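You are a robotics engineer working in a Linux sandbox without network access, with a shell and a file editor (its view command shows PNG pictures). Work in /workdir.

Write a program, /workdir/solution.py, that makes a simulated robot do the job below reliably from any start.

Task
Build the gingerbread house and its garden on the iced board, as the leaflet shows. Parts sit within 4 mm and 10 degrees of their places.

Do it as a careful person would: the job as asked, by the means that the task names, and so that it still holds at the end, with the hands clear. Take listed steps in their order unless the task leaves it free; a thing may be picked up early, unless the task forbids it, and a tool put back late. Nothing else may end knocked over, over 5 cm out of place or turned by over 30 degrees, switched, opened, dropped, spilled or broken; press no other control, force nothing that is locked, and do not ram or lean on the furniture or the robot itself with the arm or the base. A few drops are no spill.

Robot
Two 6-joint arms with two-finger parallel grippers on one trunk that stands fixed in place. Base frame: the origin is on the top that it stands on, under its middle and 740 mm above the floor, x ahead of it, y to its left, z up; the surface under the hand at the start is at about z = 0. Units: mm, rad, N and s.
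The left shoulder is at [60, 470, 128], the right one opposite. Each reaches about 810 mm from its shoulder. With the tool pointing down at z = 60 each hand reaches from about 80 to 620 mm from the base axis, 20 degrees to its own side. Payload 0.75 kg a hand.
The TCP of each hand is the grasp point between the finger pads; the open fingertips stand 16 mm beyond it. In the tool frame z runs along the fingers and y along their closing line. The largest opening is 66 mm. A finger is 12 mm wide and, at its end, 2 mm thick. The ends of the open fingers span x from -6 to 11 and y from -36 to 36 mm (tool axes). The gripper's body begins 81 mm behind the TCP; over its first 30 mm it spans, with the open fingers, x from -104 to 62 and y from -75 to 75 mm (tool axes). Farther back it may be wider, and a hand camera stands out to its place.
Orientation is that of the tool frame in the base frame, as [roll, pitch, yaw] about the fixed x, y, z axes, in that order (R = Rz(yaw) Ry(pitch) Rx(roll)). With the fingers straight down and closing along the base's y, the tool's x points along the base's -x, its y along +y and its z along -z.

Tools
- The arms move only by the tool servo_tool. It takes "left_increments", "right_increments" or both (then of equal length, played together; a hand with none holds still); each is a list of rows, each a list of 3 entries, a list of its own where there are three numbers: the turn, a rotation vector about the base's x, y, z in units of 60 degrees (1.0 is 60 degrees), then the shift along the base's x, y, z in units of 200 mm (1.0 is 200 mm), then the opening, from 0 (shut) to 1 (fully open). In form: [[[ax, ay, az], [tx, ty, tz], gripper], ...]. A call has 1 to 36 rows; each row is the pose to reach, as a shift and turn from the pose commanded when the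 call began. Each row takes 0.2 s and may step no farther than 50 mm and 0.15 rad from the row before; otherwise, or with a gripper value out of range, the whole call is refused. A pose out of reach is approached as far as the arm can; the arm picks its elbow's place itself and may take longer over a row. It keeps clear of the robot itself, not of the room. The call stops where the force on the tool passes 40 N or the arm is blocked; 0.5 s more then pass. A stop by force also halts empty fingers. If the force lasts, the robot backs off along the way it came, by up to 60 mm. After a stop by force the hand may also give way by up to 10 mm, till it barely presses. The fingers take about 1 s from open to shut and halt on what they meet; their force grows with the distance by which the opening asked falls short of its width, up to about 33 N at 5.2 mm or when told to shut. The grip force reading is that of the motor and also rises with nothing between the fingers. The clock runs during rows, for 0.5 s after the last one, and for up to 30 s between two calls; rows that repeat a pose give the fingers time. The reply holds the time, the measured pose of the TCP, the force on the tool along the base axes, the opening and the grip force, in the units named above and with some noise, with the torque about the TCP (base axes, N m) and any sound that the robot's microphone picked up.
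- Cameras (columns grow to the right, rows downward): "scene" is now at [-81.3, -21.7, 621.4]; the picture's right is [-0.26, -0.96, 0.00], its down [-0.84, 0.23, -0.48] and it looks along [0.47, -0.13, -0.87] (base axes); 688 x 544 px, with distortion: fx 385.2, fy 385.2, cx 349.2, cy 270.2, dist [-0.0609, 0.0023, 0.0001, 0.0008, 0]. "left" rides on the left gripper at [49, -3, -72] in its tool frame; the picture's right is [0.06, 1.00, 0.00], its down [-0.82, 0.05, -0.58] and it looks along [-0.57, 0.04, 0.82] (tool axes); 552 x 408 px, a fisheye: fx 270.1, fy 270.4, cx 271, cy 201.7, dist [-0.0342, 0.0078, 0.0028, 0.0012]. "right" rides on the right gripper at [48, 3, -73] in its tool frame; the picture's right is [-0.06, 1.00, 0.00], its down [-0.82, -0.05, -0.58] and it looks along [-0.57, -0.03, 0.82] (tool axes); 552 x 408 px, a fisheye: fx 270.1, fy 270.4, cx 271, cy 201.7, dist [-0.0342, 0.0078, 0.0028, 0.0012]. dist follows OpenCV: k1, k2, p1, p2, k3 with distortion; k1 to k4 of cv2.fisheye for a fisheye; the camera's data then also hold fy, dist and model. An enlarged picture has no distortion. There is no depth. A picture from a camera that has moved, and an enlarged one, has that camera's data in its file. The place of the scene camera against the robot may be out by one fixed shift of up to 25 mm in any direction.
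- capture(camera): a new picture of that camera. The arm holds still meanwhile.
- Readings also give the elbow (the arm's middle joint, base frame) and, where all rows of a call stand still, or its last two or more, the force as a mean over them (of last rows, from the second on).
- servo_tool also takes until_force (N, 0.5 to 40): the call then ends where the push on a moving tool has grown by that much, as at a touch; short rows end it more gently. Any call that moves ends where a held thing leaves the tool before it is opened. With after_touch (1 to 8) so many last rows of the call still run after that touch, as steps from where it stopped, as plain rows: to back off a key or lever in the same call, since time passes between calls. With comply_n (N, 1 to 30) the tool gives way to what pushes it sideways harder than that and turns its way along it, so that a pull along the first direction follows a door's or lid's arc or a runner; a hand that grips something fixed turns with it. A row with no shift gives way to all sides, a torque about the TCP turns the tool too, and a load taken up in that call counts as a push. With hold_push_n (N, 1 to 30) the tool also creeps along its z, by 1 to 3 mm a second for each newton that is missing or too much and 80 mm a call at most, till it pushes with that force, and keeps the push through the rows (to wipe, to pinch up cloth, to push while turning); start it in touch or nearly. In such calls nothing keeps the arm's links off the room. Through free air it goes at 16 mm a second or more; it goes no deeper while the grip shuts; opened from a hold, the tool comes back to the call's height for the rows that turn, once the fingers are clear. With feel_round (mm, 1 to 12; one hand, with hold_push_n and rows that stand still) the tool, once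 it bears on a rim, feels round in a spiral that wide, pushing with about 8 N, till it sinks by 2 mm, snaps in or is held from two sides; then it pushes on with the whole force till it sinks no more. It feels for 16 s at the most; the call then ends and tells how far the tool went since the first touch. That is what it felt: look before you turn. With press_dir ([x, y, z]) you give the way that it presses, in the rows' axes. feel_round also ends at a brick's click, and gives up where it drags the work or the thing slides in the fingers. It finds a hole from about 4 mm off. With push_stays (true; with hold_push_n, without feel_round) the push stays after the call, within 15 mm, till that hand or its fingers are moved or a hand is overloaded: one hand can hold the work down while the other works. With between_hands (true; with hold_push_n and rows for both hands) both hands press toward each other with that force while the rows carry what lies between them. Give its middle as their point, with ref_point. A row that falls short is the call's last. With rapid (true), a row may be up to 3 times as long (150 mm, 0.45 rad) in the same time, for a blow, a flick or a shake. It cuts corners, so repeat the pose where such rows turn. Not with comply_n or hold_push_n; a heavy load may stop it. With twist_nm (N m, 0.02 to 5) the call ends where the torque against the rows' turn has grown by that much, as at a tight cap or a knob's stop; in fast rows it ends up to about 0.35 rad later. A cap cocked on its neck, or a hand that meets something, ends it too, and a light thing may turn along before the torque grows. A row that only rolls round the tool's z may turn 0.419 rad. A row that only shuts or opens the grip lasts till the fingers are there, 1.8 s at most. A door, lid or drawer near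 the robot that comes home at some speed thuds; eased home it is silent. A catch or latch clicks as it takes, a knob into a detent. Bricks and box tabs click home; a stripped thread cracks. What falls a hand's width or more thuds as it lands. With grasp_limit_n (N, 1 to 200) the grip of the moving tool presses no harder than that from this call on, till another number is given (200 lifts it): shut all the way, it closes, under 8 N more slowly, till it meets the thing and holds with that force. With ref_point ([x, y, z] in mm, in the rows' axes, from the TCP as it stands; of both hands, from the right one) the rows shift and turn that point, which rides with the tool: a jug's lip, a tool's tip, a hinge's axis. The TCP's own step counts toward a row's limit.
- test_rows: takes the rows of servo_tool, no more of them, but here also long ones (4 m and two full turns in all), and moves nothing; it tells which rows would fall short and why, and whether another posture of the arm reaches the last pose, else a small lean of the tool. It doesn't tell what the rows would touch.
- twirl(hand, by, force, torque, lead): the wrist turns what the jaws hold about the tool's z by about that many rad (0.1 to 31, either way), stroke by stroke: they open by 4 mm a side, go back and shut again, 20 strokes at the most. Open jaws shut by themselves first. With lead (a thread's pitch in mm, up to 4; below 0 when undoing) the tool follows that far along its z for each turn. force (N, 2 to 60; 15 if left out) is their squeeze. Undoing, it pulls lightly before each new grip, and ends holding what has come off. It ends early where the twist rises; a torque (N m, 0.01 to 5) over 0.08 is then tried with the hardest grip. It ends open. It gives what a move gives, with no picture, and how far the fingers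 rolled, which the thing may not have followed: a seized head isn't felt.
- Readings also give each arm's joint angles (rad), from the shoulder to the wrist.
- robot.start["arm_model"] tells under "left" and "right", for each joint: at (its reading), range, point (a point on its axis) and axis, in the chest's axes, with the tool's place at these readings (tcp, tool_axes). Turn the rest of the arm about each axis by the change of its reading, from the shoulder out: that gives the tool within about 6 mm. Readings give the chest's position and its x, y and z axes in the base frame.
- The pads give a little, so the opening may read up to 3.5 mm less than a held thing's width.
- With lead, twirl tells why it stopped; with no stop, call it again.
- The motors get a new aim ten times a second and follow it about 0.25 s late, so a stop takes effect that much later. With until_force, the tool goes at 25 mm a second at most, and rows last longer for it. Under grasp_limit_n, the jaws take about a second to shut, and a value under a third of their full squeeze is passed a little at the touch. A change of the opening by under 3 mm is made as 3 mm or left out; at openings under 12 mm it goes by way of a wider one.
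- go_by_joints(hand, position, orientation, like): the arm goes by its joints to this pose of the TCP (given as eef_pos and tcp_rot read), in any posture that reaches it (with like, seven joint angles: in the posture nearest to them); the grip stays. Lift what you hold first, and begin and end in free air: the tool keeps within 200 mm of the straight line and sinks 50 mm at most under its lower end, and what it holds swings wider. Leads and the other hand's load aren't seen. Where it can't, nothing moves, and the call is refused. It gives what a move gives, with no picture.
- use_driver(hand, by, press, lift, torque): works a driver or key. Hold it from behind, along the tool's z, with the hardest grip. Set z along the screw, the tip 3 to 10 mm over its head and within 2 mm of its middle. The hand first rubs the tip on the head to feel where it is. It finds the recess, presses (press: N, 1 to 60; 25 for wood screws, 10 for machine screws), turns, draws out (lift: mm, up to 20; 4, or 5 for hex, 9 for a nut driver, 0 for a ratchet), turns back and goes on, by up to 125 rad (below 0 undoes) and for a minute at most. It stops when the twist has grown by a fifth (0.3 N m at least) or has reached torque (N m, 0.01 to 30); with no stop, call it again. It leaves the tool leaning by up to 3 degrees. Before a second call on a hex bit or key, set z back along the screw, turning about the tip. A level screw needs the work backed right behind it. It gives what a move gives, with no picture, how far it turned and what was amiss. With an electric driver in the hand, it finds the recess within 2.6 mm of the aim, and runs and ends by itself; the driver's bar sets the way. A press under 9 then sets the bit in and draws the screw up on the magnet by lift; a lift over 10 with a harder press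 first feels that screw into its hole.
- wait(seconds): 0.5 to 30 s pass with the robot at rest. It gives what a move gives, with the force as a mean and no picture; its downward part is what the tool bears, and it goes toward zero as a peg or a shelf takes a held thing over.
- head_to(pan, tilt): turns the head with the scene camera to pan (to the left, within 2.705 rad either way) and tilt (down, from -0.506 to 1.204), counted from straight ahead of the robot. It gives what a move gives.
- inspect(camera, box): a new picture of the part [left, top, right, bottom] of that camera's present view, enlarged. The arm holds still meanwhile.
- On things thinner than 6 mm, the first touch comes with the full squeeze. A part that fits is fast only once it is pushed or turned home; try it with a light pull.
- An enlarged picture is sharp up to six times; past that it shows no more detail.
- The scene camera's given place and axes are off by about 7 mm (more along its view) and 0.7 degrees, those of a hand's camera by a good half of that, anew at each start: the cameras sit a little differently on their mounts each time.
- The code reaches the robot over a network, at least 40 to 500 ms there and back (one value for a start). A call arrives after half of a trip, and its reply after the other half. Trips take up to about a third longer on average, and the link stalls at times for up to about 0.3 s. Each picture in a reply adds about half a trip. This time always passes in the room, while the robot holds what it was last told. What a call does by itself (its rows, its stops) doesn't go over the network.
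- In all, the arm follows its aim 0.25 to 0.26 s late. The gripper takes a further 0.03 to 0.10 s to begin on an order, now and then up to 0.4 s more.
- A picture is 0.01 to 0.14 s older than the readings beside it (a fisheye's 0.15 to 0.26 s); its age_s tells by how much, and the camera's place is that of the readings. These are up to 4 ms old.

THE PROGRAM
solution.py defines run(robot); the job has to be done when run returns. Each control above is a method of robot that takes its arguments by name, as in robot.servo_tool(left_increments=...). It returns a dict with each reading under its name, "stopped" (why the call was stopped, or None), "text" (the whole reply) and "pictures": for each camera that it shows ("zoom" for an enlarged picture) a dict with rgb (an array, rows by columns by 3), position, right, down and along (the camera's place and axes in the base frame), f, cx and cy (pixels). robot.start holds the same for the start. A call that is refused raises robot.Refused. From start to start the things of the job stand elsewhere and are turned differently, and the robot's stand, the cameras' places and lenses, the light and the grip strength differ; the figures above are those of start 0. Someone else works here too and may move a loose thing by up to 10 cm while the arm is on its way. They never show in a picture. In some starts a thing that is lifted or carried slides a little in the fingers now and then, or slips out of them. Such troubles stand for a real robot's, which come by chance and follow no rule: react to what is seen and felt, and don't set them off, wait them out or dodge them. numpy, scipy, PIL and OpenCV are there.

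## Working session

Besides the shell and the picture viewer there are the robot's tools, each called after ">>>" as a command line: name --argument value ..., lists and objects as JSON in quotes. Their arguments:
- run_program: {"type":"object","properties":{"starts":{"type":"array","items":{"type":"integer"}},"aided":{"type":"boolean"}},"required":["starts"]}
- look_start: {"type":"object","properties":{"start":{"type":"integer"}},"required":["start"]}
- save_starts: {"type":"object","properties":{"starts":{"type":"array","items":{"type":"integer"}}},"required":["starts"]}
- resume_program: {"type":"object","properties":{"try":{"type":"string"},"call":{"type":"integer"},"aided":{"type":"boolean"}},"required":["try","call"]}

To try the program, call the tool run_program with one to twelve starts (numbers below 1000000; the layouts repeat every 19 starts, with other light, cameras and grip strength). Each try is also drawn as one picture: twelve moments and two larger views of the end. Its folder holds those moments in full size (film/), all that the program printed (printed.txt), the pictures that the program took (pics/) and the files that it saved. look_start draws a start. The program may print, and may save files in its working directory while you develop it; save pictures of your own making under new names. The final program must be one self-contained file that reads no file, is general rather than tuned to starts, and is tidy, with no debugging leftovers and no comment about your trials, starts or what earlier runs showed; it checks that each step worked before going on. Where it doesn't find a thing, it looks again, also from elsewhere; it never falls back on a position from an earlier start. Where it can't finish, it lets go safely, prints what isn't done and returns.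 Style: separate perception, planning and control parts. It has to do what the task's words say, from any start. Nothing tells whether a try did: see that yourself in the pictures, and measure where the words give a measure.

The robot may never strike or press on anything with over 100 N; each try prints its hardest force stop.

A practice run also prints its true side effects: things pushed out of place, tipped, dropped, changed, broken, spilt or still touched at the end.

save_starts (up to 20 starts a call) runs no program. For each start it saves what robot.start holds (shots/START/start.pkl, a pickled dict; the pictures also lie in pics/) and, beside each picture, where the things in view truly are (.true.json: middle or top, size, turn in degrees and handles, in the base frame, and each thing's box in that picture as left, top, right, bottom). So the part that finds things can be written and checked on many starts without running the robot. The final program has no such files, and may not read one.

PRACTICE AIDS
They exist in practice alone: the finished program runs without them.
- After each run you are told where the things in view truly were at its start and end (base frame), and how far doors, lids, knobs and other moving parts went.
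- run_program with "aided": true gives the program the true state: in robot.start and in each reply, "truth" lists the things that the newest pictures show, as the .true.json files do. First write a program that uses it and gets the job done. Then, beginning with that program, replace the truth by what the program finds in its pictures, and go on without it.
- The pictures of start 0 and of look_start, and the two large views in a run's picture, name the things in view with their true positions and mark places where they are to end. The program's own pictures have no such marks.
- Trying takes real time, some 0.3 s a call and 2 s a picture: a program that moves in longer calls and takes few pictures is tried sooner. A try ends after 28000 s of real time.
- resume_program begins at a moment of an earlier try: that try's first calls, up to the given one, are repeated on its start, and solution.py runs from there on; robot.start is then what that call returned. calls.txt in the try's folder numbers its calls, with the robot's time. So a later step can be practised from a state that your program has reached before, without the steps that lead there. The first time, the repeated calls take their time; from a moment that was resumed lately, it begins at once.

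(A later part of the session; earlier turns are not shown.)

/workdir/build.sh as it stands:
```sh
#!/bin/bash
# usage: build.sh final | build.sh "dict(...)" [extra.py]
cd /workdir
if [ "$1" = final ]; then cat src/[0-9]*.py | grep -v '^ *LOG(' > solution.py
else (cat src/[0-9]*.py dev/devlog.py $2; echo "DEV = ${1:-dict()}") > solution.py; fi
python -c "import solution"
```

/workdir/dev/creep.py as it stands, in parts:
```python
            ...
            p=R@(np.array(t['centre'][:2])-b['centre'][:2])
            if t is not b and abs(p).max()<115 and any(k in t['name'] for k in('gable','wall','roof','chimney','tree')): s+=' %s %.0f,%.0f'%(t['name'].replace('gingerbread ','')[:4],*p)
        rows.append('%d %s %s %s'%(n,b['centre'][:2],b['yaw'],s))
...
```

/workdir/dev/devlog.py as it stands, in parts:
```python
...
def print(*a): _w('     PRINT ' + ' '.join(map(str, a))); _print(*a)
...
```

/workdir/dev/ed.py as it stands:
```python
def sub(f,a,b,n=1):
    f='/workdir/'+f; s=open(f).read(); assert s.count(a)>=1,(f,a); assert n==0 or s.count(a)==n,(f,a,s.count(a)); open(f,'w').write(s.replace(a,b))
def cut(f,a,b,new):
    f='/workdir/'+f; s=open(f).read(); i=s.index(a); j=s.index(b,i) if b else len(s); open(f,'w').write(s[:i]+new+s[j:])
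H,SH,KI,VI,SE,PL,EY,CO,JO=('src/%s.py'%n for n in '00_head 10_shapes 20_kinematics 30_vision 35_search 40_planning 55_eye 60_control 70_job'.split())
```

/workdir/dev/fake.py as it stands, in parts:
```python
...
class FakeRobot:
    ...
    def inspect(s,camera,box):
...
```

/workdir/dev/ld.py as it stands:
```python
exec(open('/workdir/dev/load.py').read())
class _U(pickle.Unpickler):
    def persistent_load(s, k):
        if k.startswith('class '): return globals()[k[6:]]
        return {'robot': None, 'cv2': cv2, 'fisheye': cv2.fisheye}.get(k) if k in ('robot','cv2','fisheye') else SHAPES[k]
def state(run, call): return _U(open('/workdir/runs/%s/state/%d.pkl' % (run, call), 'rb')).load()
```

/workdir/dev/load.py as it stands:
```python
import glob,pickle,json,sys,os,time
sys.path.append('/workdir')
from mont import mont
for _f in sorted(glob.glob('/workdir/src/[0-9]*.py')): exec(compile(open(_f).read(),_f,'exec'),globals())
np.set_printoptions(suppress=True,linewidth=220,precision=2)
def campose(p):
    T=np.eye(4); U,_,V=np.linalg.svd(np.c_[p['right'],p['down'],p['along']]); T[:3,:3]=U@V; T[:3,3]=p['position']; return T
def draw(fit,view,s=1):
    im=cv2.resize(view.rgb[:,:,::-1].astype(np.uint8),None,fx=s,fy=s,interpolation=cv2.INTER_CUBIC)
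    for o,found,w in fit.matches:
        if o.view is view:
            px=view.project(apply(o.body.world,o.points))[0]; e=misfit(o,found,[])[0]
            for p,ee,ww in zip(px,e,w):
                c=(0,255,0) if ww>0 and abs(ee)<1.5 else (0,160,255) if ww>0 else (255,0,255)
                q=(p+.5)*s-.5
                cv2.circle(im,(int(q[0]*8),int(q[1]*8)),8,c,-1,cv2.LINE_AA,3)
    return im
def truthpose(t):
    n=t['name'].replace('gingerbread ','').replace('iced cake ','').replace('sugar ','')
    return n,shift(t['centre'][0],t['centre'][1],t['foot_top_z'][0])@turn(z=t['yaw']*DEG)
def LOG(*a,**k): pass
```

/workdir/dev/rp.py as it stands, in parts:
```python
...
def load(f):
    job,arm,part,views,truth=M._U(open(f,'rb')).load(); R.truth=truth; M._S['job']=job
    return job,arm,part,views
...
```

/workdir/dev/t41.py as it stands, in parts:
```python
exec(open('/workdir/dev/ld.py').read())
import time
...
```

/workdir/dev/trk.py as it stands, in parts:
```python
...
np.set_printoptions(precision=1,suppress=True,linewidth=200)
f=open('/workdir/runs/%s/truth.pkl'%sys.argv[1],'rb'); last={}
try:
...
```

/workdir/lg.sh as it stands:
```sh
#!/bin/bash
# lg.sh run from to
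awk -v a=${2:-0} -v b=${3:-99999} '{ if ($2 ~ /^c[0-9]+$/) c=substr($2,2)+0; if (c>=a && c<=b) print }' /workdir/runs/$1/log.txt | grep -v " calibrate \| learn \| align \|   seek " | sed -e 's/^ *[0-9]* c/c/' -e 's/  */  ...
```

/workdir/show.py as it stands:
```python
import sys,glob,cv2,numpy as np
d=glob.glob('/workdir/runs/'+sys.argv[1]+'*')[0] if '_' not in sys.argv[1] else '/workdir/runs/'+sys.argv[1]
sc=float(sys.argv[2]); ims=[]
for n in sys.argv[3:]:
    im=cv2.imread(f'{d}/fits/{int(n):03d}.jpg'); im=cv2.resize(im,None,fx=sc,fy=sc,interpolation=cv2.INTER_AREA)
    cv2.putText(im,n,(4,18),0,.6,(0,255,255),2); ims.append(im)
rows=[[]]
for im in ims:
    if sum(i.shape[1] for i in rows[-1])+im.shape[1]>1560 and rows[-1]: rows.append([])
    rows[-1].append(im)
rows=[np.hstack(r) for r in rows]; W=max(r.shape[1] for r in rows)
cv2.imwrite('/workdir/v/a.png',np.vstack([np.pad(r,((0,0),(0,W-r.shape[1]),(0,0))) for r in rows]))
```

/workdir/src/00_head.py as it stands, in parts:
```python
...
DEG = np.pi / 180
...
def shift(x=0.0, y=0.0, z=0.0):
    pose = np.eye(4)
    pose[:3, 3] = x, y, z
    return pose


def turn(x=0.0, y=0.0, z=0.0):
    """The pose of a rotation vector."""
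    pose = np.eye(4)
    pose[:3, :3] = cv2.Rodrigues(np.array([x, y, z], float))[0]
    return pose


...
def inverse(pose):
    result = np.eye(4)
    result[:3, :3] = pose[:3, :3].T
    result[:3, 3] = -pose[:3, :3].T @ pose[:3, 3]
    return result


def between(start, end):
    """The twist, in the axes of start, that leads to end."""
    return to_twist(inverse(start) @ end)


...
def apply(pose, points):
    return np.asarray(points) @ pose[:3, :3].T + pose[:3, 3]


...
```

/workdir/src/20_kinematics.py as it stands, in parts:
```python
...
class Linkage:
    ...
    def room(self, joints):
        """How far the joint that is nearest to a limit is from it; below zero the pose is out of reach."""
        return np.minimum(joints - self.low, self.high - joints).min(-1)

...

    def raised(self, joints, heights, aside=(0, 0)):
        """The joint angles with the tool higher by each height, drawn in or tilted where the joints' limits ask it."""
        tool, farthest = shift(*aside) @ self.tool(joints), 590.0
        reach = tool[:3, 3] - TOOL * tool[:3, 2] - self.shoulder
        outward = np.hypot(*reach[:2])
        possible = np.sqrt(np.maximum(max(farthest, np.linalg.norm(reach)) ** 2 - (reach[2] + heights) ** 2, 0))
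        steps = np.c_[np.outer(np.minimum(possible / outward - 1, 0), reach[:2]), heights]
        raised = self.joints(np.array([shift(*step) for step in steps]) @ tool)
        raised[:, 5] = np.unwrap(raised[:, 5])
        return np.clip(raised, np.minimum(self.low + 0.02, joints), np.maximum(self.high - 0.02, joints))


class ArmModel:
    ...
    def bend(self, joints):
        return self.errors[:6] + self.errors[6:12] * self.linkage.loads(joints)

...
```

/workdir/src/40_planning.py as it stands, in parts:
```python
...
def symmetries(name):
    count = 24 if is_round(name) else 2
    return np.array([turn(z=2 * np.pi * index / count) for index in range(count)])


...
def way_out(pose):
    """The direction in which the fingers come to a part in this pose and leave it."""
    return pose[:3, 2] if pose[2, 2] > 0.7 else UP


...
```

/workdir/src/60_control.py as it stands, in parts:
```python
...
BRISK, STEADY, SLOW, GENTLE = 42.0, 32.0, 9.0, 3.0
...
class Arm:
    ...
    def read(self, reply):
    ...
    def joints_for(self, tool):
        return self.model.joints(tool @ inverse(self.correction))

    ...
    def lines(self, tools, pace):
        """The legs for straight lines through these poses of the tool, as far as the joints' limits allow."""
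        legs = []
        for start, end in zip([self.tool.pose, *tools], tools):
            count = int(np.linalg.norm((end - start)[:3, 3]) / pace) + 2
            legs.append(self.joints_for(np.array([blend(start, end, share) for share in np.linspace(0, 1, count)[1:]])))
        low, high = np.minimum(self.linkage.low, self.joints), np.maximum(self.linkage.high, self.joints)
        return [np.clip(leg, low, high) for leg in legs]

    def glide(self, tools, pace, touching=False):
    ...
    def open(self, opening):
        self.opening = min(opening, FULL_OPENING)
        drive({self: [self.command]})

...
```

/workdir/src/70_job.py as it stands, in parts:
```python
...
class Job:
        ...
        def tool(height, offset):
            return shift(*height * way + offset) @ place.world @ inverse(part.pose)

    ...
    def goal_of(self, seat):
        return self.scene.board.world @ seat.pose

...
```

```bash
cd /workdir; ./lg.sh 035_start121 190 310 200 | grep -v seek; cat > dev/t43.py <<'E'
exec(open('/workdir/dev/ld.py').read())
import sys
np.set_printoptions(precision=1,suppress=True,linewidth=200)
f=open('/workdir/runs/%s/truth.pkl'%sys.argv[1],'rb'); last=None
try:
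    while True:
        n,t=pickle.load(f)
        b=[x for x in t if 'board' in x['name']]
        if int(sys.argv[2])<=n<=int(sys.argv[3]) and b:
            B=inverse(shift(*b[0]['centre'][:2])@turn(z=b[0]['yaw']*DEG))
            s=[(x['name'].replace('gingerbread ',''),apply(B,x['centre']).round().astype(int).tolist(),x['tilt'],round((x['yaw']-b[0]['yaw']+90)%180-90)) for x in t if any(k in x['name'] for k in sys.argv[4].split(',')) and np.linalg.norm(apply(B,x['centre'])[:2])<150]
            if s!=last: print(n,s)
            last=s
except EOFError: pass
E
python dev/t43.py 035_start121 240 310 roof,gable,wall
```

```text
c190 agreement wall 0.86 inf
c191 confirm wall True [0.1 0.2 -0. 0.2 0. 0.1] #70 57/64
c191 agreement wall 0.83 inf
c192 confirm wall None [0.2 0.1 0. -0.1 0. 0.2] #71 12/12
c192 agreement door gable 0.84 inf
c193 confirm door gable True [-0. 0.3 0. 0.3 0. 0.1] #72 350/363
c193 agreement window gable 0.87 inf
c194 confirm window gable True [-0.1 -0.1 0. 0. 0. 0.] #73 408/435
c194 step left roof
c194 plan roof left seat 0.14 [8. 0. 22.1 -0. -2.7 -0.] 30
c195 confirm roof True [0. 0. 0. 0. 0. 0.] #74 896/915
c198 locate roof False [5.4 -0.9 0. -0. -0. 0.] corr [0.6 0.3 0.7 -0. 0.1 -0.] #75 59/585 ERR [-34.2 53.1 0.1] tilt 0/0
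 PRINT left roof: the roof isn't where it was
c200 agreement roof 0.21 0.79
c201 confirm roof False [6.1 -0.2 0. 0. -0. -0.4] #76 156/915
c202 examine roof [163. 33. 0.] 1.00 0.96 #77 883/917
c202 step left roof
c207 study roof [-0.2 -0.1 0.5 0.2 0.1 0.] [162.3 32.6 0.6 0. 0. -0.1] #78 889/913 | 836/860 ERR [-1. -1.6 0.6] tilt 0/0
c209 plan roof left seat 0.13 [2.5 -0. 24.7 -3.1 -0. 0.7] 30
c210 confirm roof True [0.1 -0. -0. -0. 0. -0.] #79 885/917
c213 locate roof True [0.3 -0.6 0.1 -0. -0. -0.1] corr [0.3 -0.3 0.9 0.2 -0.1 -0.1] #80 816/865 ERR [-0.7 -2.2 0.6] tilt 0/0
c214 settle left [-0.7 0.4 0.1 -0.1 -0. -0.]
c215 gripped roof 16.60 18 [-1.3 -0.7 1.8 0.2 -0.2 -0.]
c221 board [-0. 0.2 0.1 0. 0. -0.] corr [-0.5 -0.2 0.4 0.2 -0.2 0.] #81 154/221 | 289/300
c221 locate roof True [-0.8 -0.3 -0. -0.7 0.8 0.5] corr [-0. -0.6 1.2 0.1 -0.1 -0.1] #82 244/650 | 574/630 15/16 37/40 ERR [0.1 -0.8 0.1] tilt 39/40
c225 board [0.1 -0.7 0.1 0.1 0. -0.] corr [-0. 0.2 0.5 0.1 -0.1 0.] #83 187/209 | 287/384
c225 locate roof True [-0. -0.1 -0.1 -0.1 0.1 0.2] corr [0.2 -0.1 0.9 0. -0.1 -0.] #84 254/652 | 495/640 16/19 51/51 ERR [-0. -0.3 0.7] tilt 40/40
c227 settle left [0.3 1.2 0.6 0.1 -0.2 -0.]
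c227 hovering roof [0.3 1.2 0.6 0.1 -0.2 -0.]
c228 lowered roof [0.1 1.6 -0.6 0.5 -0. 0.]
c229 lowered roof [-0.4 0.2 -1.1 0.1 0. -0.1]
c236 board [-0. 0.2 0.1 0. 0. 0.] corr [-0.1 -0.1 0.4 0.2 -0.2 0.] #85 291/301 | 336/439
c236 locate roof True [-0.5 -0.3 0.6 -0.2 0.1 -0.2] corr [0.1 -0.2 0.1 0.2 -0.2 0.1] #86 778/812 | 734/773 29/29 52/57 ERR [-0.3 -0.1 0.3] tilt 40/40
c236 placed roof [-0.5 -0.3 0.6 -0.2 0.1 -0.2]
c238 agreement wall 0.82 inf
c239 confirm wall None [0.2 -0. 0. 0. 0. 0.] #87 11/11
c239 agreement door gable 0.85 inf
c240 confirm door gable True [-0.1 0.3 -0. 0.2 0.1 0.3] #88 264/275
c240 agreement window gable 0.89 inf
c241 confirm window gable True [-0.1 0. 0. -0. 0. 0.2] #89 228/250
c241 agreement roof 0.78 inf
c242 confirm roof True [-0. 0.1 -0. 0. -0. -0.] #90 732/774
c242 step right roof
c242 plan roof left seat 0.66 [-5.4 -5.4 23.5 -0.9 2.2 0.4] 30
c243 confirm roof True [-0. 0. -0. 0. -0. -0.] #91 889/908
c246 locate roof True [0.3 0.7 0.1 -0. 0. 0.2] corr [0.9 -0.9 1. 0.1 -0.1 -0.2] #92 607/657 ERR [0.7 3.2 0.1] tilt 0/0
c247 settle left [-0.7 1.2 -0.7 -0.4 0. -0.1]
c248 gripped roof 16.90 18 [-0.5 0.9 -0.4 -0.3 0. -0.1]
c254 board [-0.3 0.5 0.1 0. 0. 0.1] corr [-0.7 0. 0.1 0.1 -0.3 -0.1] #93 448/449 | 442/456
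c254 locate roof True [0.2 0.8 -0.2 0.4 -0.6 -0.4] corr [0.5 1.2 1.7 0.1 -0.3 -0.1] #94 460/666 | 168/187 0/0 0/0 ERR [-0.2 2. -0.3] tilt 39/40
c258 board [0.2 -0.6 -0. 0. 0. 0.] corr [-0.1 -0.2 0.1 0. -0.1 0.] #95 290/315 | 253/253
c258 locate roof True [-0.8 -0.4 0.1 -0.2 0.3 0.2] corr [0.3 0.2 0.1 0.1 -0.3 -0.1] #96 267/419 | 84/112 0/0 0/0 ERR [-1.2 0.3 0.3] tilt 41/41
c260 settle left [-0.7 1.5 2. 0.1 -0.6 0.6]
c260 hovering roof [-0.7 1.5 2. 0.1 -0.6 0.6]
c261 lowered roof [1.5 -0.5 -1. -0.2 0.1 0.]
c262 lowered roof [-0.2 0.5 0.3 -0.1 -0. -0.1]
c269 board [0.1 -0.2 -0. -0. 0. 0.1] corr [0.3 -0.7 -0. 0.1 -0.1 -0.] #97 303/338 | 178/187
c269 locate roof True [0. -3.9 -0.6 0.3 -0.4 -0.] corr [0.8 -0.9 -0.3 -0. -0.3 -0.1] #98 520/573 | 93/117 0/0 0/0 ERR [0.4 1.1 -0.2] tilt 40/40
c269 placed roof [0. -3.9 -0.6 0.3 -0.4 -0.]
c271 agreement door gable 0.89 inf
c272 confirm door gable True [-0.2 0.6 -0. 5. -0. -0.3] #99 180/227
c272 agreement roof 0.78 inf
c273 confirm roof True [0.3 -2.1 0.1 -0.2 0.2 -0.1] #100 755/781
c273 step door gable
 PRINT door gable: the door gable can't be brought there
c274 step door gable
 PRINT door gable: the door gable can't be brought there
c275 step door gable
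 PRINT door gable: the door gable can't be brought there
c276 step right roof
c276 plan roof right seat 0.00 [-5.2 0. 24.5 0. 2.5 0.] 30
c277 confirm roof True [0. -0.1 0. 0.1 0. 0.] #101 757/784
c280 locate roof True [0. -0.9 0.3 -0.4 0.2 -0.3] corr [-0. 0.1 0.5 -0. -0. 0.] #102 787/838 ERR [0.8 0.1 0.2] tilt 40/40
c282 settle right [-1.6 -1.3 1.1 0.4 -0.3 0.1]
c283 gripped roof 16.90 18 [-1.6 -1.5 1.1 0.3 -0.2 0.2]
c288 board [-0.1 0.3 0. 0. 0. 0.] corr [-0. 0.1 0.6 -0.1 -0.1 -0.] #103 180/188 | 250/340
c288 locate roof True [-0.6 -0.4 0.8 -0.3 -0.1 0.2] corr [0.7 0.4 0.9 -0. -0.1 -0.1] #104 320/574 | 458/510 34/37 0/0 ERR [0.2 1. -0.1] tilt 40/40
c292 board [0.1 -0.2 0. 0. 0. -0.] corr [-0.1 -0.1 0.5 -0.1 -0.1 -0.] #105 123/135 | 265/348
c292 locate roof True [-0. -0.1 0.1 -0. -0.1 -0.1] corr [0.4 0.2 0.7 -0.1 -0.2 -0.1] #106 323/560 | 443/501 33/34 0/0 ERR [-0.5 1. -0.3] tilt 40/41
c294 settle right [0.3 0.5 0.1 0. -0.1 0.2]
c294 hovering roof [0.3 0.5 0.1 0. -0.1 0.2]
c295 lowered roof [-0.9 0.6 -0.2 -0.1 0.1 0.]
c296 lowered roof [0.8 -0.4 -0.6 -0.1 0. -0.]
c303 board [-0.1 -0.1 0. 0. -0. -0.] corr [-0.4 0.1 0.2 -0.1 -0.1 -0.] #107 150/175 | 309/397
c303 locate roof True [0.8 -0.2 1.1 -0.2 -0.2 0.1] corr [0.2 -0.2 -0.4 -0.3 -0.2 -0.1] #108 801/847 | 722/761 45/49 0/0 ERR [-0.2 0.7 0.4] tilt 40/40
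c303 placed roof [0.8 -0.2 1.1 -0.2 -0.2 0.1]
c305 agreement door gable 0.86 inf
c306 confirm door gable True [1.4 0. -0.1 0.9 -0. -0.1] #109 251/296
c306 agreement roof 0.77 inf
c307 confirm roof True [0. 0.1 -0. 0. -0. -0.] #110 755/788
c307 step chimney
c307 plan chimney left seat 0.22 [-0. -7.3 39.2 -2. -2. -0.4] 30
c308 confirm chimney True [0. 0.1 -0. -0. 0. 0.1] #111 134/136
240 [('window gable', [0, 93, 66], 0, 0), ('door gable', [0, 6, 66], 0, 0), ('wall', [-43, 49, 44], 0, -90), ('wall', [45, 48, 44], 0, 89), ('roof', [-40, 50, 98], 40, -1)]
250 [('window gable', [0, 93, 66], 0, 0), ('door gable', [0, 6, 66], 0, 0), ('wall', [-43, 49, 44], 0, -90), ('wall', [45, 48, 44], 0, 89), ('roof', [-40, 50, 98], 40, -1), ('roof', [-53, -11, 293], 46, -22)]
251 [('window gable', [0, 93, 66], 0, 0), ('door gable', [0, 6, 66], 0, 0), ('wall', [-43, 49, 44], 0, -90), ('wall', [45, 48, 44], 0, 89), ('roof', [-40, 50, 98], 40, -1), ('roof', [-53, -2, 330], 40, -2)]
252 [('window gable', [0, 93, 66], 0, 0), ('door gable', [0, 6, 66], 0, 0), ('wall', [-43, 49, 44], 0, -90), ('wall', [45, 48, 44], 0, 89), ('roof', [-40, 50, 98], 40, -1), ('roof', [-53, -2, 331], 40, -1)]
255 [('window gable', [0, 93, 66], 0, 0), ('door gable', [0, 6, 66], 0, 0), ('wall', [-43, 49, 44], 0, -90), ('wall', [45, 48, 44], 0, 89), ('roof', [-40, 50, 98], 40, -1), ('roof', [46, 47, 108], 41, -1)]
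259 [('window gable', [0, 93, 66], 0, 0), ('door gable', [0, 6, 66], 0, 0), ('wall', [-43, 49, 44], 0, -90), ('wall', [45, 48, 44], 0, 89), ('roof', [-40, 50, 98], 40, -1), ('roof', [44, 49, 107], 41, -1)]
260 [('window gable', [0, 93, 66], 0, 0), ('door gable', [0, 6, 66], 0, 0), ('wall', [-43, 49, 44], 0, -90), ('wall', [45, 48, 44], 0, 89), ('roof', [-40, 50, 98], 40, -1), ('roof', [45, 50, 111], 40, 0)]
261 [('window gable', [0, 93, 66], 0, 0), ('door gable', [0, 6, 66], 0, 0), ('wall', [-43, 49, 44], 0, -90), ('wall', [45, 48, 44], 0, 89), ('roof', [-40, 50, 98], 40, -1), ('roof', [40, 49, 102], 41, -1)]
262 [('window gable', [0, 93, 66], 0, 0), ('door gable', [0, 6, 66], 0, 0), ('wall', [-43, 49, 44], 0, -90), ('wall', [45, 48, 44], 0, 89), ('roof', [-40, 50, 98], 40, -1), ('roof', [40, 50, 99], 40, -1)]
263 [('window gable', [0, 93, 66], 0, 0), ('door gable', [0, 6, 66], 0, 0), ('wall', [-43, 49, 44], 0, -90), ('wall', [45, 48, 44], 0, 89), ('roof', [-40, 50, 98], 40, -1), ('roof', [39, 50, 98], 40, 0)]
264 [('window gable', [0, 93, 66], 0, 0), ('door gable', [0, 6, 66], 0, 0), ('wall', [-43, 49, 44], 0, -90), ('wall', [45, 48, 44], 0, 89), ('roof', [-40, 50, 98], 40, -1), ('roof', [39, 51, 98], 40, -1)]
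266 [('window gable', [0, 93, 66], 0, 0), ('door gable', [0, 6, 66], 0, 0), ('wall', [-43, 49, 44], 0, -90), ('wall', [45, 48, 44], 0, 89), ('roof', [-40, 50, 98], 40, -1), ('roof', [39, 50, 97], 40, -1)]
267 [('window gable', [0, 91, 66], 2, 0), ('door gable', [-1, 4, 66], 3, 0), ('wall', [-43, 49, 44], 0, -90), ('wall', [45, 48, 44], 0, 89), ('roof', [-40, 48, 98], 40, -1), ('roof', [39, 46, 98], 40, 0)]
268 [('window gable', [0, 91, 66], 2, 0), ('door gable', [-1, 3, 66], 3, 0), ('wall', [-43, 49, 44], 0, -90), ('wall', [45, 48, 44], 0, 89), ('roof', [-40, 48, 98], 40, -1), ('roof', [39, 46, 98], 40, 0)]
269 [('window gable', [0, 91, 66], 3, 0), ('door gable', [-1, 3, 66], 4, 0), ('wall', [-43, 49, 44], 0, -90), ('wall', [45, 48, 44], 0, -90), ('roof', [-40, 47, 98], 40, -1), ('roof', [39, 45, 98], 40, -1)]
270 [('window gable', [0, 91, 66], 2, 0), ('door gable', [-1, 2, 66], 5, 0), ('wall', [-43, 49, 44], 0, -90), ('wall', [45, 48, 44], 0, -90), ('roof', [-40, 47, 98], 40, 0), ('roof', [39, 43, 98], 40, -1)]
282 [('window gable', [0, 91, 66], 3, 0), ('door gable', [-1, 2, 66], 5, 0), ('wall', [-43, 49, 44], 0, -90), ('wall', [45, 48, 44], 0, -90), ('roof', [-40, 47, 98], 40, 0), ('roof', [39, 43, 98], 40, -1)]
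283 [('window gable', [0, 91, 66], 3, 0), ('door gable', [-1, 1, 66], 6, 0), ('wall', [-43, 49, 44], 0, -90), ('wall', [45, 48, 44], 0, -90), ('roof', [-39, 46, 98], 40, 0), ('roof', [39, 41, 98], 40, -1)]
284 [('window gable', [1, 91, 66], 2, -1), ('door gable', [1, 1, 66], 6, 0), ('wall', [-43, 49, 44], 0, -90), ('wall', [45, 48, 44], 0, 89), ('roof', [-39, 47, 98], 40, 0), ('roof', [53, 41, 112], 40, 0)]
285 [('window gable', [1, 91, 66], 2, -1), ('door gable', [1, 1, 66], 6, 0), ('wall', [-43, 49, 44], 0, -90), ('wall', [45, 48, 44], 0, 89), ('roof', [-39, 47, 98], 40, 0), ('roof', [48, 48, 131], 40, 1)]
286 [('window gable', [1, 91, 66], 2, -1), ('door gable', [1, 1, 66], 6, 0), ('wall', [-43, 49, 44], 0, -90), ('wall', [45, 48, 44], 0, 89), ('roof', [-39, 47, 98], 40, 0), ('roof', [47, 48, 132], 40, 1)]
289 [('window gable', [1, 91, 66], 2, -1), ('door gable', [1, 1, 66], 6, 0), ('wall', [-43, 49, 44], 0, -90), ('wall', [45, 48, 44], 0, 89), ('roof', [-39, 47, 98], 40, 0), ('roof', [44, 49, 115], 41, 1)]
292 [('window gable', [1, 91, 66], 2, -1), ('door gable', [1, 1, 66], 6, 0), ('wall', [-43, 49, 44], 0, -90), ('wall', [45, 48, 44], 0, 89), ('roof', [-39, 47, 98], 40, 0), ('roof', [45, 49, 115], 41, 1)]
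293 [('window gable', [1, 91, 66], 2, -1), ('door gable', [1, 1, 66], 6, 0), ('wall', [-43, 49, 44], 0, -90), ('wall', [45, 48, 44], 0, 89), ('roof', [-39, 47, 98], 40, 0), ('roof', [45, 49, 109], 41, 0)]
294 [('window gable', [1, 91, 66], 2, -1), ('door gable', [1, 1, 66], 6, 0), ('wall', [-43, 49, 44], 0, -90), ('wall', [45, 48, 44], 0, 89), ('roof', [-39, 47, 98], 40, 0), ('roof', [44, 50, 110], 41, 1)]
295 [('window gable', [1, 91, 66], 2, -1), ('door gable', [1, 1, 66], 6, 0), ('wall', [-43, 49, 44], 0, -90), ('wall', [45, 48, 44], 0, 89), ('roof', [-39, 47, 98], 40, 0), ('roof', [39, 50, 106], 41, 1)]
296 [('window gable', [1, 91, 66], 2, -1), ('door gable', [1, 1, 66], 6, 0), ('wall', [-43, 49, 44], 0, -90), ('wall', [45, 48, 44], 0, 89), ('roof', [-39, 47, 98], 40, 0), ('roof', [40, 49, 99], 40, 1)]
297 [('window gable', [1, 91, 66], 2, -1), ('door gable', [1, 1, 66], 6, 0), ('wall', [-43, 49, 44], 0, -90), ('wall', [45, 48, 44], 0, 89), ('roof', [-39, 47, 98], 40, 0), ('roof', [40, 49, 98], 40, 0)]
```

```bash
cd /workdir; sed -n '258,274p' runs/035_start121/calls.txt; ls runs/035_start121/pics | sed -n '1,3p'; ls runs/035_start121/pics | grep -E '^(26[0-9]|27[0-3])_' ; python show.py 035_start121 0.8 96 98 99
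```

```text
258 542.9 s inspect
259 545.7 s servo_tool
260 547.0 s servo_tool
261 548.7 s servo_tool
262 550.0 s servo_tool
263 551.1 s servo_tool
264 552.7 s servo_tool
265 554.0 s servo_tool
266 556.2 s servo_tool
267 557.6 s wait
268 558.0 s inspect
269 558.6 s inspect
270 565.5 s servo_tool
271 566.0 s inspect
272 566.5 s inspect
273 567.9 s inspect
274 569.7 s inspect
000_left.json
000_left.png
000_right.json
260_zoom.json
260_zoom.png
264_zoom.json
264_zoom.png
265_zoom.json
265_zoom.png
```

View /workdir/v/a.png

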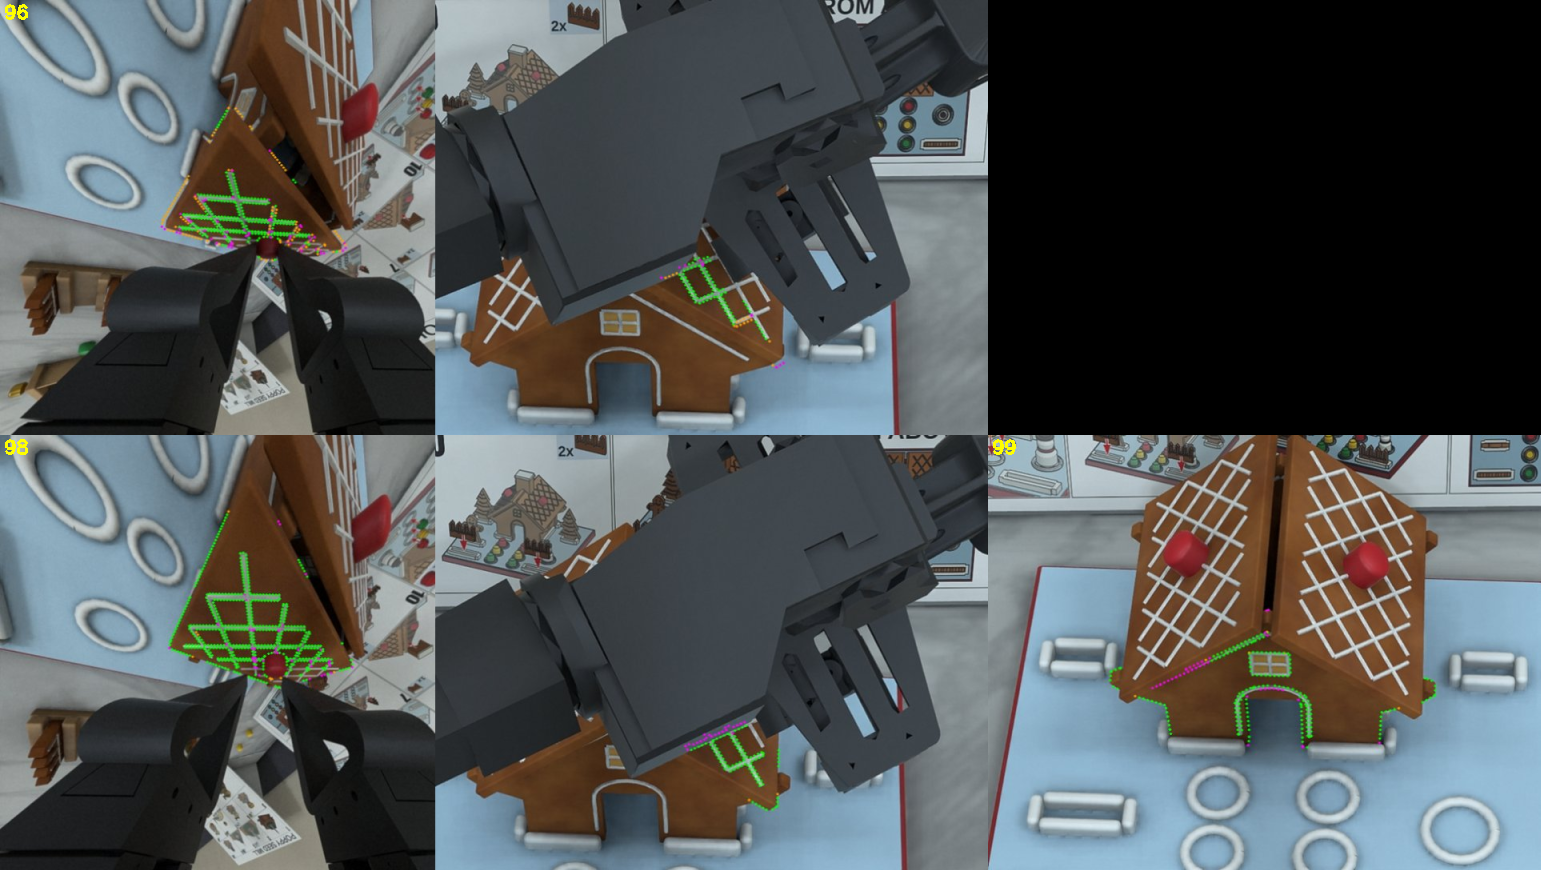

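```bash
cd /workdir; cat > solution.py <<'E'
import numpy as np
def show(tag, r, side='left'):
    t = [(x['name'][-6:], x['centre'], x['tilt']) for x in r.get('truth', []) if ('roof' in x['name'] or 'gable' in x['name']) and x['centre'][2] > 60]
    print(tag, r['time_s'], r[side + '_eef_pos'], r[side + '_grip_width'], r[side + '_contact_force'], t)
def run(robot):
    show('start', robot.start)
    for k in range(3):
        show('wait', robot.wait(seconds=1.0))
        show('pic', robot.inspect(camera="left", box=[150, 140, 400, 325]))
    show('pic', robot.inspect(camera="scene", box=[200, 100, 500, 340]))
E
```

```text
(no output)
```

>>> resume_program --try "035_start121" --call 265 --aided true

```text
start 121: the program crashed; ended at 557 s after 2 calls; force stops 0; side effects: none; picture: runs/036_start121/film.png
truly, at the start (base frame, mm): iced cake board middle [369.0, 20.0, 11.0], turned -93.0 degrees; window gable middle [414.0, 292.0, 62.0], turned -73.0 degrees; door gable middle [373.0, 281.0, 62.0], turned -73.0 degrees; gingerbread wall middle [293.0, 257.0, 40.0], turned -73.0 degrees; gingerbread wall middle [333.0, 269.0, 40.0], turned -73.0 degrees; gingerbread roof middle [130.0, 97.0, 10.0], turned -4.0 degrees; gingerbread roof middle [76.0, 247.0, 10.0], turned -31.0 degrees; gingerbread chimney middle [266.0, 457.0, 20.0], turned 19.0 degrees; gingerbread tree middle [406.0, -216.0, 50.0], turned -95.0 degrees; gingerbread tree middle [448.0, -220.0, 50.0], turned -95.0 degrees; gingerbread man middle [364.0, -213.0, 44.0], turned -95.0 degrees; sugar snowman middle [114.0, -42.0, 24.0], turned -115.0 degrees; gingerbread fence middle [281.0, -206.0, 29.0], turned -95.0 degrees; gingerbread fence middle [323.0, -209.0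, 29.0], turned -95.0 degrees; red gumdrop middle [217.0, -131.0, 9.0], turned 85.0 degrees; red gumdrop middle [331.0, -337.0, 9.0], turned -45.0 degrees
truly, at the end (base frame, mm): iced cake board middle [369.0, 20.0, 11.0], turned -93.0 degrees; window gable middle [462.0, 15.0, 66.0], turned -93.0 degrees; door gable middle [375.0, 20.0, 66.0], turned -93.0 degrees; gingerbread wall middle [420.0, 60.0, 44.0], turned 177.0 degrees; gingerbread wall middle [415.0, -27.0, 44.0], turned -4.0 degrees; gingerbread roof middle [421.0, 57.0, 98.0], turned -94.0 degrees; gingerbread roof middle [418.0, -22.0, 98.0], turned 86.0 degrees; gingerbread chimney middle [266.0, 457.0, 20.0], turned 19.0 degrees; gingerbread tree middle [406.0, -216.0, 50.0], turned -95.0 degrees; gingerbread tree middle [448.0, -220.0, 50.0], turned -95.0 degrees; gingerbread man middle [364.0, -213.0, 44.0], turned -95.0 degrees; sugar snowman middle [114.0, -42.0, 24.0], turned -115.0 degrees; gingerbread fence middle [281.0, -206.0, 29.0], turned -95.0 degrees; gingerbread fence middle [323.0, -209.0, 29.0], turned -95.0 degrees; red gumdrop middle [217.0, -131.0, 9.0], turned 85.0 degrees; red gumdrop middle [331.0, -337.0, 9.0], turned -45.0 degrees
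start 554.0 [407.6, -38.6, 120.9] 27.3 [-5.5, 11.9, -2.2] [(' gable', [462.0, 15.0, 66.0], 0), (' gable', [375.0, 20.0, 66.0], 0), ('d roof', [421.0, 57.0, 98.0], 40), ('d roof', [418.0, -22.0, 98.0], 40)]
wait 555.9 [407.5, -38.8, 121.0] 27.3 [-4.7, 11.9, -1.0] [(' gable', [462.0, 15.0, 66.0], 0), (' gable', [375.0, 20.0, 66.0], 0), ('d roof', [421.0, 57.0, 98.0], 40), ('d roof', [418.0, -22.0, 98.0], 40)]
Traceback (most recent call last):
  File "solution.py", line 9, in run
    show('pic', robot.inspect(camera="left", box=[150, 140, 400, 325]))
    ~~~~^^^^^^^^^^^^^^^^^^^^^^^^^^^^^^^^^^^^^^^^^^^^^^^^^^^^^^^^^^^^^^^
  File "solution.py", line 4, in show
    print(tag, r['time_s'], r[side + '_eef_pos'], r[side + '_grip_width'], r[side + '_contact_force'], t)
               ~^^^^^^^^^^
KeyError: 'time_s'
```

```bash
cd /workdir; cat > solution.py <<'E'
import numpy as np
def show(tag, r, side='left'):
    t = [(x['name'][-6:], x['centre'], x['tilt'], x['yaw']) for x in r.get('truth', []) if ('roof' in x['name'] or 'gable' in x['name']) and x['centre'][2] > 60]
    print(tag, r['time_s'], r[side + '_eef_pos'], r[side + '_tcp_rot'], r[side + '_contact_force'], t)
def run(robot):
    show('start', robot.start)
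    robot.inspect(camera="left", box=[150, 140, 400, 325])
    for k in range(4):
        show('wait', robot.wait(seconds=0.5))
    robot.inspect(camera="left", box=[150, 140, 400, 325])
E
```

```text
(no output)
```

>>> resume_program --try "035_start121" --call 266 --aided true

```text
start 121: the program ran to its end; ended at 563 s after 6 calls; force stops 0; side effects: ginger roof1 is still touched; picture: runs/037_start121/film.png
truly, at the start (base frame, mm): iced cake board middle [369.0, 20.0, 11.0], turned -93.0 degrees; window gable middle [414.0, 292.0, 62.0], turned -73.0 degrees; door gable middle [373.0, 281.0, 62.0], turned -73.0 degrees; gingerbread wall middle [293.0, 257.0, 40.0], turned -73.0 degrees; gingerbread wall middle [333.0, 269.0, 40.0], turned -73.0 degrees; gingerbread roof middle [130.0, 97.0, 10.0], turned -4.0 degrees; gingerbread roof middle [76.0, 247.0, 10.0], turned -31.0 degrees; gingerbread chimney middle [266.0, 457.0, 20.0], turned 19.0 degrees; gingerbread tree middle [406.0, -216.0, 50.0], turned -95.0 degrees; gingerbread tree middle [448.0, -220.0, 50.0], turned -95.0 degrees; gingerbread man middle [364.0, -213.0, 44.0], turned -95.0 degrees; sugar snowman middle [114.0, -42.0, 24.0], turned -115.0 degrees; gingerbread fence middle [281.0, -206.0, 29.0], turned -95.0 degrees; gingerbread fence middle [323.0, -209.0, 29.0], turned -95.0 degrees; red gumdrop middle [217.0, -131.0, 9.0], turned 85.0 degrees; red gumdrop middle [331.0, -337.0, 9.0], turned -45.0 degrees
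truly, at the end (base frame, mm): iced cake board middle [369.0, 20.0, 11.0], turned -93.0 degrees; window gable middle [460.0, 15.0, 66.0], turned -93.0 degrees; door gable middle [371.0, 21.0, 66.0], turned -93.0 degrees; gingerbread wall middle [415.0, -27.0, 44.0], turned -3.0 degrees; gingerbread roof middle [418.0, 57.0, 98.0], turned -93.0 degrees; gingerbread roof middle [411.0, -21.0, 98.0], turned 86.0 degrees; gingerbread tree middle [406.0, -216.0, 50.0], turned -95.0 degrees; gingerbread tree middle [448.0, -220.0, 50.0], turned -95.0 degrees; gingerbread man middle [364.0, -213.0, 44.0], turned -95.0 degrees; sugar snowman middle [114.0, -42.0, 24.0], turned -115.0 degrees; gingerbread fence middle [281.0, -206.0, 29.0], turned -95.0 degrees; gingerbread fence middle [323.0, -209.0, 29.0], turned -95.0 degrees; red gumdrop middle [217.0, -131.0, 9.0], turned 85.0 degrees; red gumdrop middle [331.0, -337.0, 9.0], turned -45.0 degrees; yellow gumdrop middle [558.0, -307.0, 9.0], turned -73.0 degrees; yellow gumdrop middle [555.0, -239.0, 9.0], turned 154.0 degrees
start 556.2 [402.3, -48.5, 116.2] [2.607, 0.19, 1.968] [1.2, -3.9, 6.1] [(' gable', [462.0, 15.0, 66.0], 0, -93.0), (' gable', [375.0, 20.0, 66.0], 0, -93.0), ('d roof', [421.0, 57.0, 98.0], 40, -94.0), ('d roof', [417.0, -22.0, 97.0], 40, 86.0)]
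wait 558.2 [402.1, -47.9, 114.3] [2.607, 0.185, 1.969] [1.7, -2.2, 4.1] [(' gable', [460.0, 15.0, 66.0], 2, -93.0), (' gable', [372.0, 21.0, 66.0], 3, -93.0), ('d roof', [419.0, 57.0, 98.0], 40, -94.0), ('d roof', [413.0, -21.0, 98.0], 40, 87.0)]
wait 559.6 [402.0, -47.9, 114.0] [2.607, 0.185, 1.969] [-3.8, 10.4, 0.0] [(' gable', [460.0, 15.0, 66.0], 3, -93.0), (' gable', [372.0, 21.0, 66.0], 4, -93.0), ('d roof', [418.0, 57.0, 98.0], 40, -93.0), ('d roof', [412.0, -21.0, 98.0], 40, 86.0)]
wait 561.0 [402.0, -48.0, 113.9] [2.607, 0.185, 1.969] [-3.0, 8.6, 0.4] [(' gable', [460.0, 15.0, 66.0], 3, -93.0), (' gable', [372.0, 21.0, 66.0], 4, -93.0), ('d roof', [418.0, 57.0, 98.0], 40, -93.0), ('d roof', [412.0, -21.0, 98.0], 40, 86.0)]
wait 562.4 [402.0, -48.3, 113.7] [2.607, 0.185, 1.969] [-2.7, 8.9, -0.1] [(' gable', [460.0, 15.0, 66.0], 3, -93.0), (' gable', [371.0, 21.0, 66.0], 4, -93.0), ('d roof', [418.0, 57.0, 98.0], 40, -93.0), ('d roof', [412.0, -21.0, 98.0], 40, 86.0)]
```

```bash
cd /workdir; ./build.sh "dict()"; cat > dev/t41.py <<'E'
exec(open('/workdir/dev/ld.py').read())
np.set_printoptions(precision=2,suppress=True,linewidth=200)
for n in (94,96,98):
    job,arm,part,views,T=_U(open('/workdir/runs/035_start121/shots/%03d.pkl'%n,'rb')).load()
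    print(n,arm.joints,arm.command,arm.linkage.tool(arm.joints)[:3,3],arm.tool.pose[:3,3],arm.linkage.tool(arm.command)[:3,3])
    if n==96:
        seat=job.seats[5]; goal=job.goal_of(seat); way=way_out(goal)
        g=min(goal@symmetries('roof'),key=lambda p:np.linalg.norm(between(p,part.world)[3:]))
        for h in (0,2.2,8,13,20,30,38):
            q=arm.joints_for(shift(*h*way)@g@inverse(part.pose)); print(h,q,arm.linkage.room(q).round(3),arm.linkage.tool(q)[:3,3],q+arm.model.bend(q))
        print(arm.model.errors, arm.grasp.lifts)
E
python dev/t41.py
```

```text
94 [-1.13  0.44  0.64  0.52  1.73  0.13] [-1.13  0.43  0.64  0.52  1.73  0.13] [361.52  59.72 348.24] [363.22  63.3  346.64] [360.18  60.57 354.  ]
96 [-1.14  0.83  0.73  0.53  1.35 -0.11] [-1.14  0.77  0.74  0.54  1.33 -0.11] [404.19 -40.98 123.37] [406.44 -37.37 122.78] [405.09 -40.71 159.23]
0 [-1.13  0.79  0.84  0.54  1.27 -0.14] 0.2 [406.19 -34.54 112.9 ] [-1.16  0.78  0.84  0.53  1.31 -0.16]
2.2 [-1.13  0.79  0.83  0.54  1.28 -0.14] 0.198 [406.14 -35.96 114.6 ] [-1.16  0.79  0.82  0.53  1.32 -0.16]
8 [-1.13  0.81  0.78  0.54  1.3  -0.13] 0.195 [405.99 -39.72 119.09] [-1.17  0.81  0.77  0.53  1.35 -0.15]
13 [-1.14  0.83  0.73  0.53  1.33 -0.11] 0.192 [405.87 -42.96 122.96] [-1.17  0.83  0.72  0.52  1.37 -0.14]
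20 [-1.14  0.86  0.66  0.53  1.37 -0.1 ] 0.16 [405.71 -47.49 128.39] [-1.17  0.86  0.65  0.52  1.41 -0.12]
30 [-1.15  0.91  0.53  0.53  1.44 -0.06] 0.03 [405.54 -53.95 136.19] [-1.18  0.91  0.52  0.52  1.48 -0.08]
38 [-1.15  0.99  0.36  0.53  1.52 -0.02] -0.141 [405.52 -59.11 142.52] [-1.18  0.99  0.35  0.52  1.56 -0.04]
[-0.03 -0.   -0.01 -0.01  0.04 -0.02  0.    0.   -0.    0.    0.    0.01 -0.32 -6.79  0.06 -0.    0.01  0.04] 30
98 [-1.15  0.97  0.49  0.53  1.5  -0.02] [-1.15  0.96  0.49  0.53  1.5  -0.02] [402.33 -48.2  114.29] [403.3  -44.52 113.65] [402.32 -48.96 119.91]
```

```bash
cd /workdir; cat > /tmp/e3.py <<'E'
exec(open('/workdir/dev/ed.py').read())
sub(KI,'''        raised = self.joints(np.array([shift(*step) for step in steps]) @ tool)
        raised[:, 5] = np.unwrap(raised[:, 5])
        return np.clip(raised, np.minimum(self.low + 0.02, joints), np.maximum(self.high - 0.02, joints))
''','''        return self.confined(self.joints(np.array([shift(*step) for step in steps]) @ tool), joints, 0.02)
''')
sub(KI,'''    def raised(self, joints, heights, aside=(0, 0)):
''','''    def confined(self, joints, start, margin=0.0):
        """Joint angles near a start, kept within their limits. An arm that would be too straight reaches less far."""
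        low, high = np.minimum(self.low + margin, start), np.maximum(self.high - margin, start)
        joints = start + (joints - start + np.pi) % (2 * np.pi) - np.pi
        return np.clip(joints + np.maximum(low[2] - joints[..., 2:3], 0) * (0, -0.5, 1, 0, -0.5, 0), low, high)

    def raised(self, joints, heights, aside=(0, 0)):
''')
sub(CO,'''        low, high = np.minimum(self.linkage.low, self.joints), np.maximum(self.linkage.high, self.joints)
        return [np.clip(leg, low, high) for leg in legs]
''','''        return [self.linkage.confined(leg, self.joints) for leg in legs]
''')
E
python /tmp/e3.py; ./build.sh "dict()"; cat > dev/t41.py <<'E'
exec(open('/workdir/dev/ld.py').read())
np.set_printoptions(precision=2,suppress=True,linewidth=200)
job,arm,part,views,T=_U(open('/workdir/runs/035_start121/shots/096.pkl','rb')).load()
seat=job.seats[5]; goal=job.goal_of(seat); way=way_out(goal)
for q in arm.lines([shift(*45*way)@arm.tool.pose],SLOW)[0]: print(q,arm.model.tool(q)[:3,3],between(arm.tool.pose,arm.model.tool(q))[3:]/DEG)
print(arm.linkage.raised(arm.joints,np.arange(20.,261,20)))
E
python dev/t41.py; grep -n "joints_for\|\.joints(" src/6*.py src/7*.py src/4*.py | cut -c1-190
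```

```text
[-1.14  0.86  0.65  0.53  1.39 -0.09] [406.19 -42.18 128.52] [-0.    0.01  0.  ]
[-1.15  0.9   0.56  0.52  1.44 -0.06] [405.94 -47.   134.25] [-0.    0.01  0.  ]
[-1.15  0.92  0.5   0.52  1.46 -0.03] [404.71 -50.1  139.43] [ 0.06 -0.29  1.12]
[-1.15  0.91  0.5   0.53  1.46  0.02] [403.44 -52.06 144.75] [-0.03 -1.1   4.17]
[-1.16  0.91  0.5   0.53  1.47  0.02] [401.01 -51.78 148.63] [-0.06 -1.1   4.18]
[-1.16  0.9   0.5   0.53  1.47  0.02] [398.61 -51.49 152.43] [-0.09 -1.11  4.19]
[[-1.14  0.83  0.65  0.52  1.41 -0.07]
 [-1.14  0.8   0.65  0.52  1.44 -0.05]
 [-1.14  0.76  0.65  0.52  1.47 -0.04]
 [-1.14  0.72  0.65  0.52  1.5  -0.02]
 [-1.14  0.69  0.65  0.52  1.54  0.  ]
 [-1.14  0.65  0.65  0.51  1.57  0.02]
 [-1.14  0.61  0.65  0.52  1.6   0.04]
 [-1.14  0.57  0.65  0.52  1.64  0.06]
 [-1.14  0.53  0.65  0.52  1.67  0.08]
 [-1.14  0.49  0.65  0.52  1.71  0.1 ]
 [-1.14  0.44  0.65  0.52  1.75  0.12]
 [-1.14  0.4   0.65  0.53  1.79  0.14]
 [-1.14  0.35  0.65  0.53  1.83  0.17]]
src/60_control.py:44:        self.home = self.linkage.joints(shift(290, 480 * self.sign, 270) @ TOOL_DOWN)
src/60_control.py:77:    def joints_for(self, tool):
src/60_control.py:78:        return self.model.joints(tool @ inverse(self.correction))
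src/60_control.py:137:            legs.append(self.joints_for(np.array([blend(start, end, share) for share in np.linspace(0, 1, count)[1:]])))
src/70_job.py:226:        self.travel(arm, arm.joints_for(shift(*way) @ part.world @ grasp.poses))
src/70_job.py:285:                self.travel(arm, arm.joints_for(tool(self.HOVER, aside)), descend=look > 0)
src/70_job.py:304:        self.travel(giver, giver.joints_for(plan.goal @ inverse(part.pose)))
src/70_job.py:357:            self.travel(arm, arm.joints_for(shift(z=30) @ plan.goal @ plan.grasp.poses))
src/70_job.py:408:        self.travel(arm, arm.joints_for(rise @ board.pose @ handle))
src/40_planning.py:293:        joints, lifted = arm.model.joints(tools), arm.model.joints(lifted)
src/40_planning.py:311:        joints = arm.model.joints(tools[tools[:, 2, 3] > (150 if arm.model.sightings else 195)])
src/40_planning.py:324:        return arm.model.joints(tools[costs.argmin()]) if np.isfinite(costs.min()) else arm.home
```

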